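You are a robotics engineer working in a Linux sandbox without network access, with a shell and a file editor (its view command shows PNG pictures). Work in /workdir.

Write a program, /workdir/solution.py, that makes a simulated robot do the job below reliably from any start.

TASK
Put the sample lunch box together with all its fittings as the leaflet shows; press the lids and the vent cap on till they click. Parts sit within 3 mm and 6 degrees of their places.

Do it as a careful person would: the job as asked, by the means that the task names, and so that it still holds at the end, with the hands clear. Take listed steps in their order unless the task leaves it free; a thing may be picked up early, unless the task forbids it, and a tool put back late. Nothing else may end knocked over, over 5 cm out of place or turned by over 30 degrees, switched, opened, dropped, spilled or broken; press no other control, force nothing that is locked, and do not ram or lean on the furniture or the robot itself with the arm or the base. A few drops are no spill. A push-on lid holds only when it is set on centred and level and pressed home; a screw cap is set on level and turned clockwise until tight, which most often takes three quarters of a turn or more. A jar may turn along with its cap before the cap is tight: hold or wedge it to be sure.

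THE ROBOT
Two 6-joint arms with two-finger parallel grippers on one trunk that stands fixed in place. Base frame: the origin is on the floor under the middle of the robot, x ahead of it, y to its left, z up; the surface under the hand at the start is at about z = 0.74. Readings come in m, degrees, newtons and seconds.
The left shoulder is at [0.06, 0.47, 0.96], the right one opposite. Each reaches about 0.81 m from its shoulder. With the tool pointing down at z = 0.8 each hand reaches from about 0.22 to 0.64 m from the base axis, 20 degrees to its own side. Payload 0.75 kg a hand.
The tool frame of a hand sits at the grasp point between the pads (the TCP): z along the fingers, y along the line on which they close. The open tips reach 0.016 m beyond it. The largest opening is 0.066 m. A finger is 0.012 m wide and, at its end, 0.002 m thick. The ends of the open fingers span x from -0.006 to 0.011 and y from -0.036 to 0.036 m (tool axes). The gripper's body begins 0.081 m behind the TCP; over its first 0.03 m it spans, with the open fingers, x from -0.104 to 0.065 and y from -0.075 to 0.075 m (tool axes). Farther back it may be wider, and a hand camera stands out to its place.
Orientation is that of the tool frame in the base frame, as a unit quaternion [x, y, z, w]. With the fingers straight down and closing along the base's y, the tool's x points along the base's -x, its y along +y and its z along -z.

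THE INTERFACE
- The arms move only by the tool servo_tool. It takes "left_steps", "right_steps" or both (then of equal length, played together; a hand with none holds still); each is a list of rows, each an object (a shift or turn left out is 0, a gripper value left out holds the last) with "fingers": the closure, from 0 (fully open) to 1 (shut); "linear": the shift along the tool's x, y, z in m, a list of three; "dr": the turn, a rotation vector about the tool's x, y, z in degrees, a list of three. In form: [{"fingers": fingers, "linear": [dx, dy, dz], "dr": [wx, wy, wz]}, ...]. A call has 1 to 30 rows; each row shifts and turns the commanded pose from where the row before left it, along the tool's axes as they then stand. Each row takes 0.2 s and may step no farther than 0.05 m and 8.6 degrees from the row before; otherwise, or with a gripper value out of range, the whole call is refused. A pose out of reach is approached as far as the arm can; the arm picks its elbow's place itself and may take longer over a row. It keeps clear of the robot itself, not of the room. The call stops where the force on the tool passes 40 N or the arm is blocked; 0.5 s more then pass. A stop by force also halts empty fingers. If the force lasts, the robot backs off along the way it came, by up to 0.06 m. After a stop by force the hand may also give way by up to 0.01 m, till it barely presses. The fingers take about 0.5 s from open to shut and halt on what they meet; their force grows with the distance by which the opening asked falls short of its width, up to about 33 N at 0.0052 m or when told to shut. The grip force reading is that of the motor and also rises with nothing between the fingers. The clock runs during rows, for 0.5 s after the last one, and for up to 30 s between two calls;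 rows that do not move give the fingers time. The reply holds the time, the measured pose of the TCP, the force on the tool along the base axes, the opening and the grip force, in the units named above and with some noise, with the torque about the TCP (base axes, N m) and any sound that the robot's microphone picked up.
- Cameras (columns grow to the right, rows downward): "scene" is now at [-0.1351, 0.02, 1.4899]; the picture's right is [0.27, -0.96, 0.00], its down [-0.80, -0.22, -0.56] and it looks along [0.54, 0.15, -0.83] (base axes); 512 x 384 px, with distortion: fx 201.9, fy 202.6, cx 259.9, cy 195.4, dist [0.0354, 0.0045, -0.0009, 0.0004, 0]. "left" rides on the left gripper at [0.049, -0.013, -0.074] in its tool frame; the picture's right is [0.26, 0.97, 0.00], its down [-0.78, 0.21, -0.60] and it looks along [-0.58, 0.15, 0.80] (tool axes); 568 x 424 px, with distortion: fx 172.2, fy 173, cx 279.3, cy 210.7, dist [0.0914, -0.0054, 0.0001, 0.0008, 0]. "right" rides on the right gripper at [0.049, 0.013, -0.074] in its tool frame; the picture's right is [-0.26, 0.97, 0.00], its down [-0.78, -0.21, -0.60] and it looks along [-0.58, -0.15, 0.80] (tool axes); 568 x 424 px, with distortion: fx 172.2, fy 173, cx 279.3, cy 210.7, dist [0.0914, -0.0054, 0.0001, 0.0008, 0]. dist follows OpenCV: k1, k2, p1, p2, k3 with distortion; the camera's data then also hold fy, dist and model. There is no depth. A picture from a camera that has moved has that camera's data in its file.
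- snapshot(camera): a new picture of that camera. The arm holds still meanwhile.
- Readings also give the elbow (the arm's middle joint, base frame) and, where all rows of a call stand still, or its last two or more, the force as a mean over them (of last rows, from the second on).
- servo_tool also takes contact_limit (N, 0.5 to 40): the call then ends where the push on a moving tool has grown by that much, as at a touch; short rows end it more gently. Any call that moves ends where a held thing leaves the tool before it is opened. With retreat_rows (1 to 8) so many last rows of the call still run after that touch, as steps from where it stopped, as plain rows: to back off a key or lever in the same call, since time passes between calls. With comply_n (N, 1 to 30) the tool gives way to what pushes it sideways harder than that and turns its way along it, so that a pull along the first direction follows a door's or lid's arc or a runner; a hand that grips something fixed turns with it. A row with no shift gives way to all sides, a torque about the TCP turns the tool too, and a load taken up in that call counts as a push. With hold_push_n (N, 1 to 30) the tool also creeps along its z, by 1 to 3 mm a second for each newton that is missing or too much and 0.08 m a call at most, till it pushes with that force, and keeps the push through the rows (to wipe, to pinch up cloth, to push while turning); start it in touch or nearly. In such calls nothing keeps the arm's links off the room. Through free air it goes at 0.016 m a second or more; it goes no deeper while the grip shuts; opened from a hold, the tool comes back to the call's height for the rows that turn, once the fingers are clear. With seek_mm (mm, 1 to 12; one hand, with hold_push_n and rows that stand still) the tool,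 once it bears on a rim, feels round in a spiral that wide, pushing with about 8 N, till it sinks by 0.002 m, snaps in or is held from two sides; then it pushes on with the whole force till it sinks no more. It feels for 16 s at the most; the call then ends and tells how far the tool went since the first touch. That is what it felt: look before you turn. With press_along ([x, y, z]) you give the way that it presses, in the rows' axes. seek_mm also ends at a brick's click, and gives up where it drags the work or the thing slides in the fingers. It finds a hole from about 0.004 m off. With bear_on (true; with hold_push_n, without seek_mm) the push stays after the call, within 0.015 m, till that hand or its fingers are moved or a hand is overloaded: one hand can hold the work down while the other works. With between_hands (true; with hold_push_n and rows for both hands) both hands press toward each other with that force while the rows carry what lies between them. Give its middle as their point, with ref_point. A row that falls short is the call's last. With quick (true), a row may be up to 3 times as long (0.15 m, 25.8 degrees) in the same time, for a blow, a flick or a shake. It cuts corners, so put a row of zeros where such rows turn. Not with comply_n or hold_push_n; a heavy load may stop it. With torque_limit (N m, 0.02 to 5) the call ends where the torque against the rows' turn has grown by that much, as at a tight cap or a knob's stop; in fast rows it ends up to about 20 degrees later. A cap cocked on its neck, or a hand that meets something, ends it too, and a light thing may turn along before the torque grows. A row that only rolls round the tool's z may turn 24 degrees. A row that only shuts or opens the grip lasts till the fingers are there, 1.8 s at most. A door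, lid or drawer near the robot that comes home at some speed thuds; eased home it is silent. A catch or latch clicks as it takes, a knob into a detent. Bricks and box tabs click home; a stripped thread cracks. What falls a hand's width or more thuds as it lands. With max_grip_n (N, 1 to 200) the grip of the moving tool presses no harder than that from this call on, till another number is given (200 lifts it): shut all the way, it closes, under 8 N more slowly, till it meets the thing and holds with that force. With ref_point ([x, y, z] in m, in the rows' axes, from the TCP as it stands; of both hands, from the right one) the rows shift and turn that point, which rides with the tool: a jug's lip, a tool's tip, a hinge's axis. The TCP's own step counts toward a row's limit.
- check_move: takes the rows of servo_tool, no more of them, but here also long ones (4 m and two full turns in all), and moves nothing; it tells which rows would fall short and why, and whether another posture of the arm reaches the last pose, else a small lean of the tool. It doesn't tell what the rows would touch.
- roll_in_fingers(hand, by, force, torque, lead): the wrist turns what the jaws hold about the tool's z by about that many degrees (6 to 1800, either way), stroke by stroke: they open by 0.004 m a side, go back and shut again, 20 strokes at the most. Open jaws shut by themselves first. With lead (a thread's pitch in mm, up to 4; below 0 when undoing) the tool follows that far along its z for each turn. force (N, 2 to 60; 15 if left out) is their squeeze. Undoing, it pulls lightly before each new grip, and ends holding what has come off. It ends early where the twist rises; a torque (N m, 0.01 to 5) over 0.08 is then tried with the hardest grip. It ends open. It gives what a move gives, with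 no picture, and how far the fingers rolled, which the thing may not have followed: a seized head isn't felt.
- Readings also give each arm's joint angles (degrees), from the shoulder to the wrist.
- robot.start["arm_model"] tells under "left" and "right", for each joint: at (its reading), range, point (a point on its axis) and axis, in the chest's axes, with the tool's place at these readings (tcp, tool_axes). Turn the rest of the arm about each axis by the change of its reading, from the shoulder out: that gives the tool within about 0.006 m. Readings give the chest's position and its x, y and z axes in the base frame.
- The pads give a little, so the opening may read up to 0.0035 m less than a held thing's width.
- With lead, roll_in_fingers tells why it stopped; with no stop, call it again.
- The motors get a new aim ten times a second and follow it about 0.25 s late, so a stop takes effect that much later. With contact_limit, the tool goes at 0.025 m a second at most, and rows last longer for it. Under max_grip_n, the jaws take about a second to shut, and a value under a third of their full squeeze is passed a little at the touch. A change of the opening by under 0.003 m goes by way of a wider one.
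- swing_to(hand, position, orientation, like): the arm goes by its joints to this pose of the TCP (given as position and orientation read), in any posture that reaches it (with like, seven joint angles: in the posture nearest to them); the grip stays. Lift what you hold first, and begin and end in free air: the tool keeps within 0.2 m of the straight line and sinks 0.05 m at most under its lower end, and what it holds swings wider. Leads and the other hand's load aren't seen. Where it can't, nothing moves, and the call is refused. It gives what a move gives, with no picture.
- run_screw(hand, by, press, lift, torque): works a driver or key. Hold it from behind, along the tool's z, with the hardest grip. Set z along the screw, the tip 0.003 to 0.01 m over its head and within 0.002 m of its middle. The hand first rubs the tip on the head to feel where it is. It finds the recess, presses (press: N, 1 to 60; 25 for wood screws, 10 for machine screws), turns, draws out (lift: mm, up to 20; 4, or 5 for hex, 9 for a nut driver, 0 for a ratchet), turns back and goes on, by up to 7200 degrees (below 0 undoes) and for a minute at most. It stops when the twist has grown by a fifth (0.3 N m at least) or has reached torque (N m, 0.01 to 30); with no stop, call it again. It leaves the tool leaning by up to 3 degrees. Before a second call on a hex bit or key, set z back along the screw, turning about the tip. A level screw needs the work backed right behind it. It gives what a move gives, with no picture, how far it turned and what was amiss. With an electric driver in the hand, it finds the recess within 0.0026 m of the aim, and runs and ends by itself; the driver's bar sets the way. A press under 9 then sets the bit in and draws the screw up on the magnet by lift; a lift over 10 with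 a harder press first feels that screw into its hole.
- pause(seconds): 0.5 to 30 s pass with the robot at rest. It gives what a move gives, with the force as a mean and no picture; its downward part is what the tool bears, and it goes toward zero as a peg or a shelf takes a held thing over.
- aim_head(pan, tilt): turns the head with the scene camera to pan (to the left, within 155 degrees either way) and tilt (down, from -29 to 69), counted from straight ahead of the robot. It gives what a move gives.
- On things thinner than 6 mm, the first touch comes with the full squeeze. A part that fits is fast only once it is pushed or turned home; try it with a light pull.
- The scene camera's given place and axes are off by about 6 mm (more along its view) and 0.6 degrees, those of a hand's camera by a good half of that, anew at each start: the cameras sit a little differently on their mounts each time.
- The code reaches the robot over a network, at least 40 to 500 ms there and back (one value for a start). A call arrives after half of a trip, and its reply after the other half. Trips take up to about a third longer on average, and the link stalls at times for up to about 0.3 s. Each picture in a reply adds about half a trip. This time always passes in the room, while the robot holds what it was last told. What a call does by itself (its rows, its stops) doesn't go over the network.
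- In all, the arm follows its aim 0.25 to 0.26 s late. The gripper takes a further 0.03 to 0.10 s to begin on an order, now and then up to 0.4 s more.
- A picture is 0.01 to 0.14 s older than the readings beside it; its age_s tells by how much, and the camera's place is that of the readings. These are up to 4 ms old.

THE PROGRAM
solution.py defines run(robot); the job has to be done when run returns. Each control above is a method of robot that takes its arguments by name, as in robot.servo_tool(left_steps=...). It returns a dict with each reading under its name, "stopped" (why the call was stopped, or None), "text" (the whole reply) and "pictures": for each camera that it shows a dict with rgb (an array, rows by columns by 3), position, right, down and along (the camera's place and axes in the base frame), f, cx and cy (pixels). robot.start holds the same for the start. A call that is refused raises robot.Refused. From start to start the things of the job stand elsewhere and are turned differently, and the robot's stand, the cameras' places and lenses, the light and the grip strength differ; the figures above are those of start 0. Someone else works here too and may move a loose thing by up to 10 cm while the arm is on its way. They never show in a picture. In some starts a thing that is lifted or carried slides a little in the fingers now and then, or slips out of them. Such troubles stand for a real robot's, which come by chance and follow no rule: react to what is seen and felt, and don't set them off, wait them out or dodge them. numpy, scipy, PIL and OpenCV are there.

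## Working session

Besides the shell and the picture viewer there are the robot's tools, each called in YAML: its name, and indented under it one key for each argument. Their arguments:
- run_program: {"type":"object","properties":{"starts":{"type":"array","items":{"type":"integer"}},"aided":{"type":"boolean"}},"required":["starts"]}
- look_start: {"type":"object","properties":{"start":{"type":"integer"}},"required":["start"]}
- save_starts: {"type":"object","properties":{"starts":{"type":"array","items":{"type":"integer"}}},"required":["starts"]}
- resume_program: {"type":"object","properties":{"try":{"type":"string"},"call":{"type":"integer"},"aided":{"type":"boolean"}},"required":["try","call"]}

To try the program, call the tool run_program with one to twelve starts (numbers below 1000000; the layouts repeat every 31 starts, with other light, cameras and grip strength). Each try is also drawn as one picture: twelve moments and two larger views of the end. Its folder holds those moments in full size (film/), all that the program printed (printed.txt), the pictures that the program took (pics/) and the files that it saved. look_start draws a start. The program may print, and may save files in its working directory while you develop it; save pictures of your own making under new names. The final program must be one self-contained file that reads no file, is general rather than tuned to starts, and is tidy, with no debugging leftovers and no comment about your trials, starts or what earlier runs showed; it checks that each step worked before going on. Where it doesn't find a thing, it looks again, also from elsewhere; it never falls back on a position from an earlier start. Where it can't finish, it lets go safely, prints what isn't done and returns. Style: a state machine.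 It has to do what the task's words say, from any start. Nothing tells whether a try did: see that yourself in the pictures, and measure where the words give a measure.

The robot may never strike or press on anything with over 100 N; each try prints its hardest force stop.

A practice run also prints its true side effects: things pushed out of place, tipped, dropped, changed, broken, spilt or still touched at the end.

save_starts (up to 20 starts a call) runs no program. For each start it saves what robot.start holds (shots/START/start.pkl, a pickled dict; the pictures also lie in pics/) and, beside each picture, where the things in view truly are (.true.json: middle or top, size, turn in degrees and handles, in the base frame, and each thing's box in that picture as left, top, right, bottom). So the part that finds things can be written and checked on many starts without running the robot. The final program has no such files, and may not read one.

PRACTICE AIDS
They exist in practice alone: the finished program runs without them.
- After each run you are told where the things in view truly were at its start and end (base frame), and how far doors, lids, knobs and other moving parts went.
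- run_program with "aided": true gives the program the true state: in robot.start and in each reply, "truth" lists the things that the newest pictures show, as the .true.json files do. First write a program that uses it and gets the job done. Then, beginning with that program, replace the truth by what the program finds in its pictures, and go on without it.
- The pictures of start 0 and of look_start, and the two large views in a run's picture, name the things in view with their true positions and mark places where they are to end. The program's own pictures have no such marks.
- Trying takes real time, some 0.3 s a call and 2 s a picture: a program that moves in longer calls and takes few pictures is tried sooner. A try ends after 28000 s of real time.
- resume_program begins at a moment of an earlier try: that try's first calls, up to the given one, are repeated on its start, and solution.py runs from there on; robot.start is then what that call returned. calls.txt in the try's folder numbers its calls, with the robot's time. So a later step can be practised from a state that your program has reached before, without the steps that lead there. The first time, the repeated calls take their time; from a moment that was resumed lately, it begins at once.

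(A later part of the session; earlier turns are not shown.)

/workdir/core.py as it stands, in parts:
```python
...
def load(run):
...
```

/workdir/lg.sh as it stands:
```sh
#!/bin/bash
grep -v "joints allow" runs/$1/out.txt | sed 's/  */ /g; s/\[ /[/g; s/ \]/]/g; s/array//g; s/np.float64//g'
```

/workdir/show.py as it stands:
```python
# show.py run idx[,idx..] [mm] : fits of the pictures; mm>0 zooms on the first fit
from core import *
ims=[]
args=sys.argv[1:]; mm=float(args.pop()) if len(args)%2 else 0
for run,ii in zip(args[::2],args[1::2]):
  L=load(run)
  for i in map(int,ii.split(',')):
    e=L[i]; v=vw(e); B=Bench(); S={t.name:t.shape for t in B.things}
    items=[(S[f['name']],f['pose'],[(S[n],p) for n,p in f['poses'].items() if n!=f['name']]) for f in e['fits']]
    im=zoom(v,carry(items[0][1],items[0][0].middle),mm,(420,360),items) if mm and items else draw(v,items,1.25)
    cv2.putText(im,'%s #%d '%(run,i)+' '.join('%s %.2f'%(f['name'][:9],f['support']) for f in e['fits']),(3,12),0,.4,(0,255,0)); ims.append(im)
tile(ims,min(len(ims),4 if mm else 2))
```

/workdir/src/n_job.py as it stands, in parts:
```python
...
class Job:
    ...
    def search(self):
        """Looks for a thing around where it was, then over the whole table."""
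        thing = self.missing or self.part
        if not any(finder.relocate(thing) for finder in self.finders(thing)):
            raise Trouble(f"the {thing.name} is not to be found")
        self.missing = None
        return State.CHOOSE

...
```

```bash
cd /workdir && ./lg.sh 023_start12 | awk '/PLAN spoon/{f=1} f' | head -120 | cut -c1-170
```

```text
567 PLAN spoon
567 route DIRECT left 17.76 open 22 at [-35. 0. 9.8] tilt 10.06
567 APPROACH
572 fit#72 spoon 0.89 145 d [0.7 0. 0.4 -0. -0.2 0.1] err [4.7 2.9 1.] tilt 0
572 PICK
575 line dz -49 miss [-0.1 1.8 -1.1] w 42.0
575 fit#73 spoon 0.90 132 d [-0.3 -0. -0.1 0. 0.2 0.] err [4.4 2.9 0.6] tilt 0
577 grip 22.00 -> 22.00 0.10
579 line dz -18 miss [-1.3 1.6 -2.] w 22.0
581 grip 0.00 -> 11.80 29.60
584 line dz 70 miss [-0.8 0.5 0.4] w 11.7
584 fit#74 spoon tight 0.40 82 d [1.1 -0. -0.9 0.3 -0.3 0.6] err [5.2 -1. 16.5] tilt 14
584 fit#74 spoon loose 0.74 111 d [0.1 3.1 -16.5 13.5 -1.4 -0.2] err [4.3 2.2 0.9] tilt 14
584 BRING
588 fit#75 spoon tight 0.78 113 d [0. 0.5 -0.1 0.4 -0. 0.] err [4.7 3.3 0.5] tilt 1
588 fit#75 spoon loose 0.77 113 d [0. 0.5 -0. 0.6 -0. 0.] err [4.7 3.3 0.5] tilt 1
588 fit#75 box 0.94 227 d [-0.3 0.1 0.3 -0. -0.1 0.1] err [4. 4.2 0.8] tilt 0
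592 line dz -54 miss [0.5 1.4 -0.6] w 11.7
592 LOWER
593 line dz -0 miss [-0.7 0.3 -2.2] w 11.7
593 fit#76 spoon tight 0.81 113 d [-0.2 0.3 -0.4 0.4 0.3 0.] err [3.7 3.6 0.5] tilt 0
593 fit#76 spoon loose 0.82 113 d [-0.2 0.4 -0.6 0.1 0.3 0.1] err [3.6 3.7 0.4] tilt 0
593 fit#76 box 0.75 168 d [0. -0.7 0.2 0.2 -0. 0.2] err [4. 3.5 1.] tilt 0
596 line dz -5 miss [1.5 0.1 0.8] w 11.7
597 line dz -9 miss [0.8 -0.4 1.2] w 11.7
599 line dz 0 miss [0.3 -0. 0.1] w 11.7
599 RELEASE
601 grip 22.00 -> 21.70 0.00
604 line dz 70 miss [0.7 0.2 0.6] w 21.7
604 CHECK
605 grip 66.00 -> 66.00 0.00
605 fit#77 box 0.89 354 d [0.1 0.4 -0.2 -0. -0.1 -0.2] err [4. 3.9 0.8] tilt 0
605 fit#77 spoon 0.73 154 d [-0.4 -1.9 0.4 -0.1 -0.1 0.5] err [4. 3.6 1.4] tilt 0
605 RESULT spoon False tries 1 [2.5 -13.9 49.] 0.00 0 [43. 56.]
605 RECOVER !! the spoon doesn't sit well
605 CHOOSE
605 PLAN spoon
605 route DIRECT left 14.11 open 22 at [-35. 0. 11.1] tilt 50.08
605 APPROACH
609 fit#78 spoon 0.65 128 d [0.2 -1.6 0.2 -0. -0.1 0.2] err [4.2 2. -0.1] tilt 0
609 PICK
612 line dz -54 miss [1.1 1. 0.2] w 42.0
612 fit#79 spoon 0.75 155 d [-0.6 -0.1 0.2 -0.1 -0. -0.3] err [3.6 1.9 -0.1] tilt 0
613 grip 22.00 -> 22.00 0.10
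616 line dz -18 miss [0.2 -0.6 -1.2] w 22.1
622 grip 0.00 -> 13.50 29.80
625 line dz 70 miss [0.5 0.4 -1.1] w 13.5
625 fit#80 spoon tight 0.74 134 d [0.2 -0.4 1.4 -1.7 0.1 0.4] err [3.5 0.9 -1.3] tilt 3
625 fit#80 spoon loose 0.76 137 d [0.2 -0. 1.3 -2.1 0.1 0.4] err [3.5 1.3 -1.4] tilt 3
625 BRING
628 fit#81 spoon tight 0.72 136 d [0.3 -0.4 1.4 -1.7 0. 0.6] err [3.4 1.2 -1.3] tilt 2
628 fit#81 spoon loose 0.73 136 d [0.3 -0.4 1.2 -1.9 0. 0.5] err [3.4 1.3 -1.6] tilt 2
628 fit#81 box 0.63 247 d [5.1 -0.4 0.3 -0. -0.1 -0.6] err [4.1 4.5 1.2] tilt 0
631 line dz -53 miss [-0.2 -0.2 2.4] w 13.5
631 LOWER
633 line dz -3 miss [1. -0.7 3.6] w 13.4
633 fit#82 spoon tight 0.70 131 d [0.3 -0. 0. 0. -0. 0.5] err [3.7 1.5 -0.9] tilt 3
633 fit#82 spoon loose 0.73 135 d [0.6 2.5 1. -0.7 -0. 0.7] err [4. 4. 0.] tilt 3
633 fit#82 box 0.81 322 d [0.1 0. -0.2 0.1 -0.1 0.1] err [4.2 4.5 1.] tilt 0
636 line dz -12 miss [-1.3 -0.9 1.] w 13.5
637 line dz -10 miss [-0.3 -1.2 4.6] w 13.7
638 line dz -0 miss [0.1 -0.8 1.1] w 13.5
638 RELEASE
641 grip 16.00 -> 15.90 0.10
643 line dz 70 miss [2.1 -0.4 2.5] w 15.9
643 CHECK
645 grip 66.00 -> 66.00 0.10
645 fit#83 box 0.88 338 d [0.7 1.1 -0.2 0. -0. -0.5] err [4.8 4.6 0.8] tilt 0
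645 fit#83 spoon 0.60 129 d [0.8 -0.8 0.2 -0. -0. 1.6] err [5. 3.5 -0.8] tilt 14
645 RESULT spoon True tries 1 [0.9 -13. 51.] 2.00 14 [42. 61.]
645 CHOOSE
645 PLAN fork
645 route DIRECT left 4.09 open 22 at [-20. 0. 10.7] tilt 25.10
645 APPROACH
649 fit#84 fork 0.81 154 d [-2.9 -0.1 0.4 -0.1 -0.1 -0.3] err [3.9 3.2 1.] tilt 0
649 PICK
652 line dz -52 miss [-0.4 1.6 -1.1] w 42.0
652 fit#85 fork 0.87 175 d [0. -0.1 0.2 -0.1 -0. -0.1] err [3.9 3.1 0.9] tilt 0
654 grip 22.00 -> 22.00 0.00
656 line dz -16 miss [-1. 0.2 -1.1] w 22.0
658 grip 0.00 -> 12.00 30.00
660 line dz 70 miss [-1.1 0.5 -0.9] w 12.0
660 fit#86 fork tight 0.82 115 d [-0.1 0.5 -0.4 0.5 0.2 -0.] err [4.6 2.6 -0.] tilt 2
660 fit#86 fork loose 0.84 114 d [-0.1 0.8 -0.4 -0. 0.2 0.1] err [4.5 2.9 -0.] tilt 2
660 BRING
665 fit#87 fork tight 0.79 114 d [-0. 0.7 -0.2 0.3 0. -0.] err [4.4 3.2 0.1] tilt 1
665 fit#87 fork loose 0.80 114 d [0. 1. -0.1 -0.1 0. 0.] err [4.5 3.5 0.3] tilt 1
665 fit#87 box 0.86 255 d [0.1 0.2 0.1 -0.1 -0. -0.1] err [5. 4.8 0.9] tilt 0
668 line dz -53 miss [1.5 1.2 -0.] w 12.0
668 LOWER
670 line dz -1 miss [-0.3 1.8 -3.2] w 12.0
670 fit#88 fork tight 0.63 114 d [0.1 0.8 -0.2 0.1 -0. 0.] err [4.6 3.3 0.2] tilt 2
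670 fit#88 fork loose 0.64 113 d [0.2 1.1 0.2 -0.8 -0. 0.2] err [4.7 3.6 0.6] tilt 2
670 fit#88 box 0.72 174 d [-0.1 -0.6 -0.2 0.1 -0.1 -0.] err [4.9 4.1 0.7] tilt 0
672 line dz -5 miss [1.3 0.6 2.7] w 12.0
674 line dz -11 miss [3.2 -2.1 11.] w 12.0
674 LOWER
676 line dz 6 miss [0.8 -0.3 1.2] w 12.0
676 fit#89 fork tight 0.62 113 d [0.1 0.9 -0.4 0.6 -0. 0.2] err [4.7 3.4 0.7] tilt 1
676 fit#89 fork loose 0.64 115 d [0. 1. -0.8 1.1 -0. 0.1] err [4.6 3.5 0.3] tilt 1
676 fit#89 box 0.75 180 d [1.9 -2. 0.1 0.1 0. -0.] err [4.8 4.1 0.9] tilt 0
678 line dz -9 miss [2. 0.2 2.6] w 12.0
680 line dz -11 miss [3.1 -2.1 10.8] w 12.0
680 LOWER
682 line dz 6 miss [0.4 0.3 -0.6] w 12.0
682 fit#90 fork tight 0.64 114 d [0.2 0.8 -0.6 1.1 -0.2 0.4] err [4.2 2.8 0.8] tilt 1
682 fit#90 fork loose 0.67 116 d [0.1 1. -1.4 2.4 -0.2 0.2] err [4.1 2.9 0.1] tilt 1
682 fit#90 box 0.74 180 d [0.9 -1.1 -0.1 0. -0. -0.1] err [4.7 4. 0.7] tilt 0
684 line dz -8 miss [1.1 -0.1 2.4] w 12.0
686 line dz -11 miss [3.8 -3.1 10.6] w 12.0
686 LOWER
688 line dz 6 miss [0.6 0.3 1.2] w 12.0
688 fit#91 fork tight 0.60 114 d [0.2 0.9 -0.6 1. -0.2 0.5] err [4.2 3. 0.8] tilt 1
688 fit#91 fork loose 0.66 117 d [-0. 1. -1.4 2.6 -0.2 0.1] err [4. 3.1 -0.] tilt 1
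688 fit#91 box 0.76 182 d [2.3 -2.2 -0.1 0. -0. -0.4] err [5. 3.9 0.7] tilt 0
691 line dz -10 miss [0.8 -0.3 3.2] w 12.0
693 line dz -12 miss [3.5 -2.4 10.8] w 12.0
693 LOWER
694 line dz 6 miss [1. 0.3 -0.3] w 12.0
694 fit#92 fork tight 0.69 115 d [0.1 1. -0.6 1.1 -0. 0.3] err [4.8 3.6 0.4] tilt 1
```

```bash
cd /workdir && python3 show.py 023_start12 77,79,80,82,83,88
```

```text
(no output)
```

View /workdir/v/a.png

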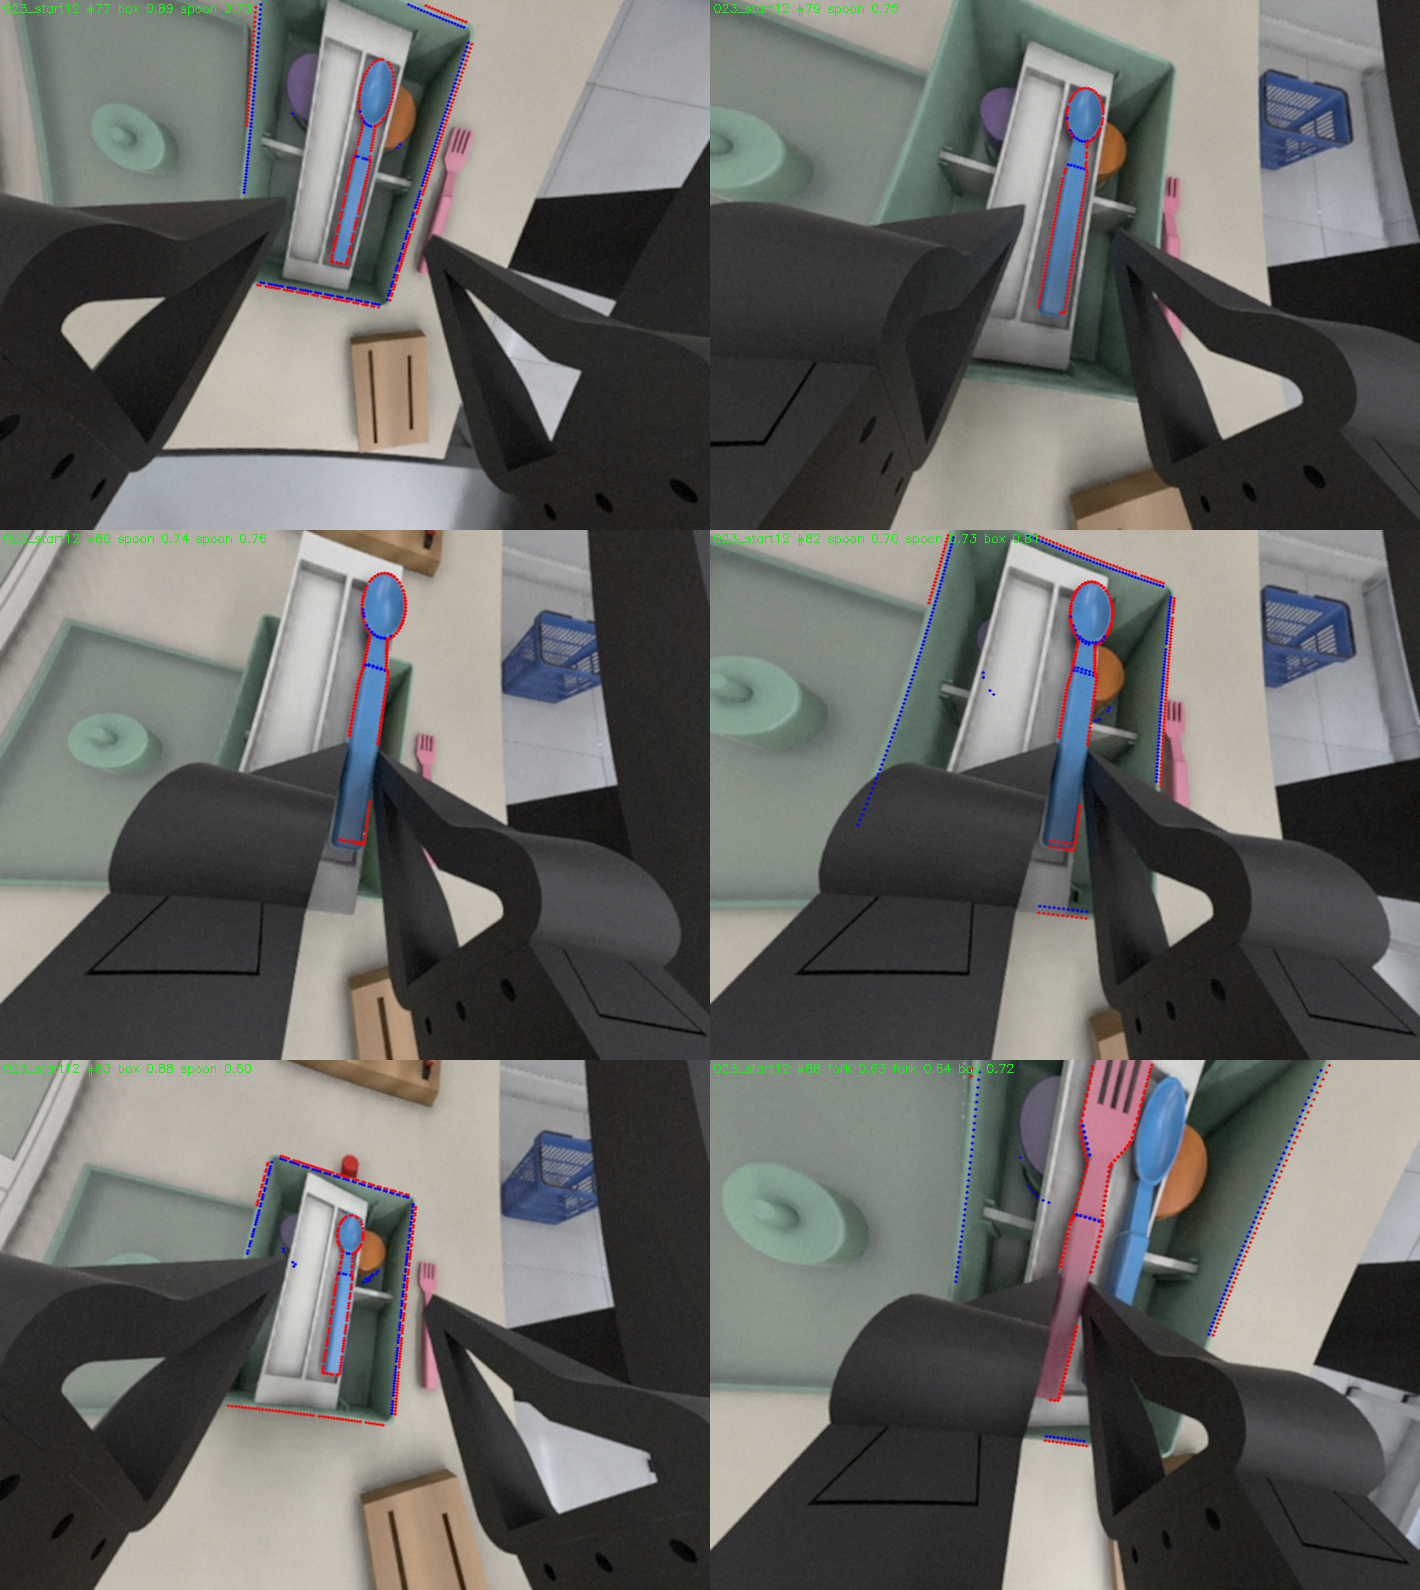

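```bash
cd /workdir && for d in runs/02[0-3]_*; do echo -n "$(basename $d): "; ./lg.sh $(basename $d) | grep -B1 "RESULT \(spoon\|fork\|cutlery\)" | grep -v "^--" | python3 -c "
import sys,re
o=[]
for l in sys.stdin:
    m=re.search(r'fit#\d+ \D+ (\S+) \d+ d \[(\S+) (\S+) (\S+)',l)
    if m: d='%.1f'%sum(float(m[i])**2 for i in (2,3,4))**.5
    m=re.search(r'RESULT (.*) (True|False) tries (\d+) \[(.*?)\] (\S+) (\S+)',l)
    if m: o.append('%s%s[%s] y%d e%s'%(m[1][0],'' if m[2]=='True' else '!',' '.join(m[4].split()[:2]),(float(m[5])+90)%180-90,d))
print(' '.join(o))"; done; python3 -c "
import json,glob
f=sorted(glob.glob('shots/0/pics/*scene*.true.json'))[0]; d=json.load(open(f)); print(type(d)); 
L=d if isinstance(d,list) else d.get('things',d)
for t in L:
    if any(k in t['name'] for k in ('spoon','fork','rest','sample')): print(t)
"
```

```text
020_start0: 
020_start1: 
020_start10: 
020_start6: 
021_start0: c[1. 1.] y0 e1.1 s[-0.2 -13.] y0 e0.8 f[1.2 13.] y0 e1.9
021_start1: c[1. -0.] y0 e0.6 s[-0.2 -14.] y0 e0.6 f[0.2 13.] y0 e0.8
021_start10: c[0. 0.] y0 e0.4 s![1.4 -17.] y1 e3.6 s[-1. -14.3] y0 e1.0 f[-1. 14.] y0 e1.8
021_start6: c[1. 1.] y0 e0.7 s[2.5 -14.1] y0 e2.4 f![-0.5 14.] y0 e4.5 f[1.3 16.] y1 e2.4
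022_start2: c[0. 0.] y0 e0.9 s[-1. -14.] y0 e1.0 f![0.2 17.] y-2 e4.5 f![1. 14.] y-2 e5.3 f![1.3 14.9] y0 e5.1 f![1.2 13.9] y0 e5.3 f![0.1 13.] y0 e4.8 f![2. 11.9] y-1 e5.9 f![1.3 14.9] y0 e4.9 f![1.2 13.9] y0 e5.7 f![0.3 15.] y0 e5.2 f[1.7 15.9] y-1 e5.4
022_start3: c[-1. -1.] y0 e1.2 s[0. -14.] y-1 e4.1 f[2. 14.] y1 e1.9
022_start4: c[-0.9 -1.1] y0 e0.7 s[-0.8 -14.1] y0 e0.4 f![0.9 13.1] y0 e5.7 f![-0.2 14.] y0 e5.5 f[0.9 13.1] y0 e4.5
022_start5: 
022_start7: c[-1. 0.] y0 e0.6 s![-1.2 -12.] y0 e1.9 s[0.6 -11.] y-1 e2.5 f![0.6 16.] y-2 e3.4 f![0.5 14.] y-1 e1.8 f![-0.5 14.] y0 e5.2 f[-0.6 12.] y0 e1.7
022_start8: c[1. -1.] y0 e0.7 s[0.7 -16.] y-1 e4.8 f![-0.8 12.] y0 e2.5 f[0.2 13.] y0 e2.4
023_start11: c[-0.9 -1.1] y1 e0.6 s![-1.3 -14.1] y0 e2.1 s[-0.3 -14.] y0 e0.7 f[-0.7 14.] y0 e1.3
023_start12: c[1. 0.] y-1 e0.8 s![2.5 -13.9] y0 e2.0 s[0.9 -13.] y2 e1.1 f![2.2 12.2] y0 e2.9 f[-0.9 13.] y0 e1.9
023_start13: c[-1. 0.] y0 e0.6 s[0.8 -14.] y1 e0.6 f[0.2 12.] y0 e0.7
023_start14: c[-0. -1.] y0 e0.6 s[-0.5 -14.] y0 e0.6 f[-0.8 14.] y1 e0.6
023_start15: c[-1. 0.] y0 e1.0 s[-1.5 -13.] y-1 e1.0 f![-0.6 12.] y0 e2.3 f![2.2 13.] y0 e2.8 f[0.2 14.] y0 e0.7
023_start16: c[0. 0.] y0 e0.1 s![2.1 -12.9] y0 e2.7 s[1.5 -13.9] y1 e1.4 f[1.5 14.2] y0 e1.1
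023_start5: 
023_start9: c[1.2 -0.8] y0 e0.8 s[0.7 -14.1] y0 e0.5 f![2.4 13.7] y0 e2.8 f[-0.9 15.1] y1 e1.2
<class 'dict'>
{'name': 'sample lunch box', 'centre': [0.48, 0.01, 0.771], 'size': [0.19, 0.126, 0.062], 'yaw': -90.0, 'tilt': 0, 'foot_top_z': [0.74, 0.802], 'box': [275, 160, 322, 196]}
{'name': 'cutlery rest', 'centre': [0.593, 0.224, 0.744], 'size': [0.182, 0.056, 0.009], 'yaw': 9.0, 'tilt': 0, 'foot_top_z': [0.74, 0.749], 'box': [253, 143, 265, 170]}
{'name': 'thick spoon', 'centre': [0.303, -0.044, 0.746], 'size': [0.139, 0.022, 0.013], 'yaw': -94.0, 'tilt': 0, 'foot_top_z': [0.74, 0.753], 'box': [287, 209, 320, 221]}
{'name': 'thick fork', 'centre': [0.366, 0.025, 0.746], 'size': [0.14, 0.021, 0.013], 'yaw': -93.0, 'tilt': 0, 'foot_top_z': [0.74, 0.753], 'box': [275, 194, 306, 206]}
```

```bash
cd /workdir && for d in runs/0[12]*_*; do [ -f $d/out.txt ] && ./lg.sh $(basename $d) | grep "RESULT \(spoon\|fork\|cutlery\)" | sed "s/^/$(basename $d) /"; done | awk '$(NF-2)>0' ; for d in runs/02[1-3]*_*; do ./lg.sh $(basename $d) | grep  " loose " | grep "spoon\|fork" | awk '$NF>4' | sed "s/^/$(basename $d) /"; done | head -20; cat sub.py; cat mk.sh
```

```text
013_start23 457 RESULT cutlery rest (([1.1, 0.9, 43.]), (-180.0), 0, ([39., 48.]))
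013_start23 516 RESULT spoon (([-0., -15., 49.]), (0.0), 0, ([43., 56.]))
013_start23 564 RESULT fork (([1.2, 17. , 49.]), (-2.0), 0, ([43., 56.]))
013_start26 486 RESULT cutlery rest (([-231.4, 164.2, 4.]), (121.0), 0, ([0., 9.]))
013_start26 494 RESULT spoon (([-138.7, 182. , 6.]), (84.0), 0, ([0., 13.]))
013_start26 547 RESULT fork (([-244.8, 154.6, 10.]), (119.0), 0, ([4., 17.]))
013_start3 416 RESULT cutlery rest (([1., 0., 47.]), (-1.0), 2, ([39., 54.]))
013_start3 459 RESULT spoon (([1.7, -19. , 46.]), (1.0), 21, ([34., 58.]))
013_start3 498 RESULT fork (([-1.7, 12.9, 53.]), (0.0), 3, ([44., 62.]))
013_start6 407 RESULT cutlery rest (([8.1, 1.7, 55.]), (-180.0), 8, ([39., 72.]))
013_start6 412 RESULT spoon (([-45.9, -139.5, 6.]), (-2.0), 0, ([0., 13.]))
013_start6 458 RESULT fork (([4.5, -14.2, 61.]), (179.0), 8, ([45., 77.]))
023_start12 645 RESULT spoon True tries 1 [0.9 -13. 51.] 2.00 14 [42. 61.]
021_start10 664 fit#89 spoon loose 0.52 132 d [0.1 0.5 2.2 -2.3 0.1 0.1] err [2.1 -2.5 1.7] tilt 8
021_start10 668 fit#90 spoon loose 0.57 136 d [-0.3 -0.3 1. -0.3 0.2 -0.4] err [1.4 -3. 0.1] tilt 8
021_start10 673 fit#91 spoon loose 0.51 136 d [0.5 0.9 2.9 -3. 0.5 0.6] err [2.1 -2.5 2.8] tilt 8
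022_start2 617 fit#82 fork loose 0.56 106 d [0.2 0.8 1.1 0.1 -0.1 0.2] err [-6.6 0.9 0.5] tilt 9
022_start2 620 fit#83 fork loose 0.55 106 d [0. 0.7 1.9 -0.8 -0.2 0.2] err [-6.5 3.2 1.5] tilt 9
022_start2 625 fit#84 fork loose 0.51 107 d [-0. 0.9 1.4 1. 0. 0.5] err [-6.4 2.2 0.8] tilt 8
022_start2 657 fit#88 fork loose 0.71 126 d [0. 0.1 2. 1.7 0.1 0.3] err [-5.7 2.8 1.3] tilt 8
022_start2 660 fit#89 fork loose 0.69 124 d [-0. 0.4 2.2 1.1 0.1 0.3] err [-5.9 2.9 1.5] tilt 8
022_start2 664 fit#90 fork loose 0.64 125 d [-0.1 -0.3 2. 2.1 0.2 0.1] err [-5.9 1.3 1.6] tilt 8
022_start2 801 fit#112 fork loose 0.76 126 d [0.3 -1.1 -1.6 3.8 0.3 0.4] err [-5.1 2. 1.] tilt 6
022_start4 1054 fit#125 fork loose 0.62 90 d [-0. 0.6 4.2 -9.2 0.5 -0.] err [-0.8 5.3 7.] tilt 5
022_start4 1060 fit#126 fork loose 0.91 90 d [-0.2 -0.5 0.1 -4. 0.2 -0.1] err [-0.2 3.4 2.5] tilt 5
022_start7 647 fit#82 spoon loose 0.69 89 d [-0.1 -2. 0.9 -0.2 -0. 0.] err [2.8 0.9 0.1] tilt 11
022_start7 650 fit#83 spoon loose 0.69 90 d [-0.1 -1.8 1. -0.5 -0. 0.] err [3.1 1.2 -0.5] tilt 11
022_start7 654 fit#84 spoon loose 0.78 88 d [-0. -1.5 1.3 -0.4 -0.1 0.2] err [3. 0.9 -0.2] tilt 10
022_start7 686 fit#88 fork loose 0.45 109 d [-0.2 -0.2 2. -1.3 -0.1 -0.1] err [2.5 2.3 0.6] tilt 11
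022_start7 690 fit#89 fork loose 0.65 108 d [0.3 -1. 1. -1.4 -0.3 -0.2] err [2.2 1.3 0.] tilt 11
022_start7 694 fit#90 fork loose 0.42 107 d [-0.3 -0.3 1.5 -0.6 -0. -0.2] err [1.8 2.1 0.2] tilt 10
022_start7 726 fit#94 fork loose 0.76 82 d [-0.1 -1.7 2.3 -0.8 -0.2 0.3] err [2.5 1.4 1.3] tilt 8
022_start7 729 fit#95 fork loose 0.69 82 d [0. -1.8 1.5 -0.1 -0.1 0.3] err [3.1 0.8 0.3] tilt 9
def sub(p,a,b,n=1):
    p=p if '/' in p else __import__('glob').glob(f'/workdir/src/{p}_*.py')[0]
    s=open(p).read(); assert a in s,(p,a); open(p,'w').write(s.replace(a,b,n))
def cut(p,a,b,new):
    p=p if '/' in p else __import__('glob').glob(f'/workdir/src/{p}_*.py')[0]
    s=open(p).read(); i=s.index(a); j=s.index(b,i+1) if b else len(s); open(p,'w').write(s[:i]+new+s[j:])
#!/bin/bash
cd /workdir; cat src/[a-y]_*.py "$@" > solution.py; python3 -c "import solution"
```

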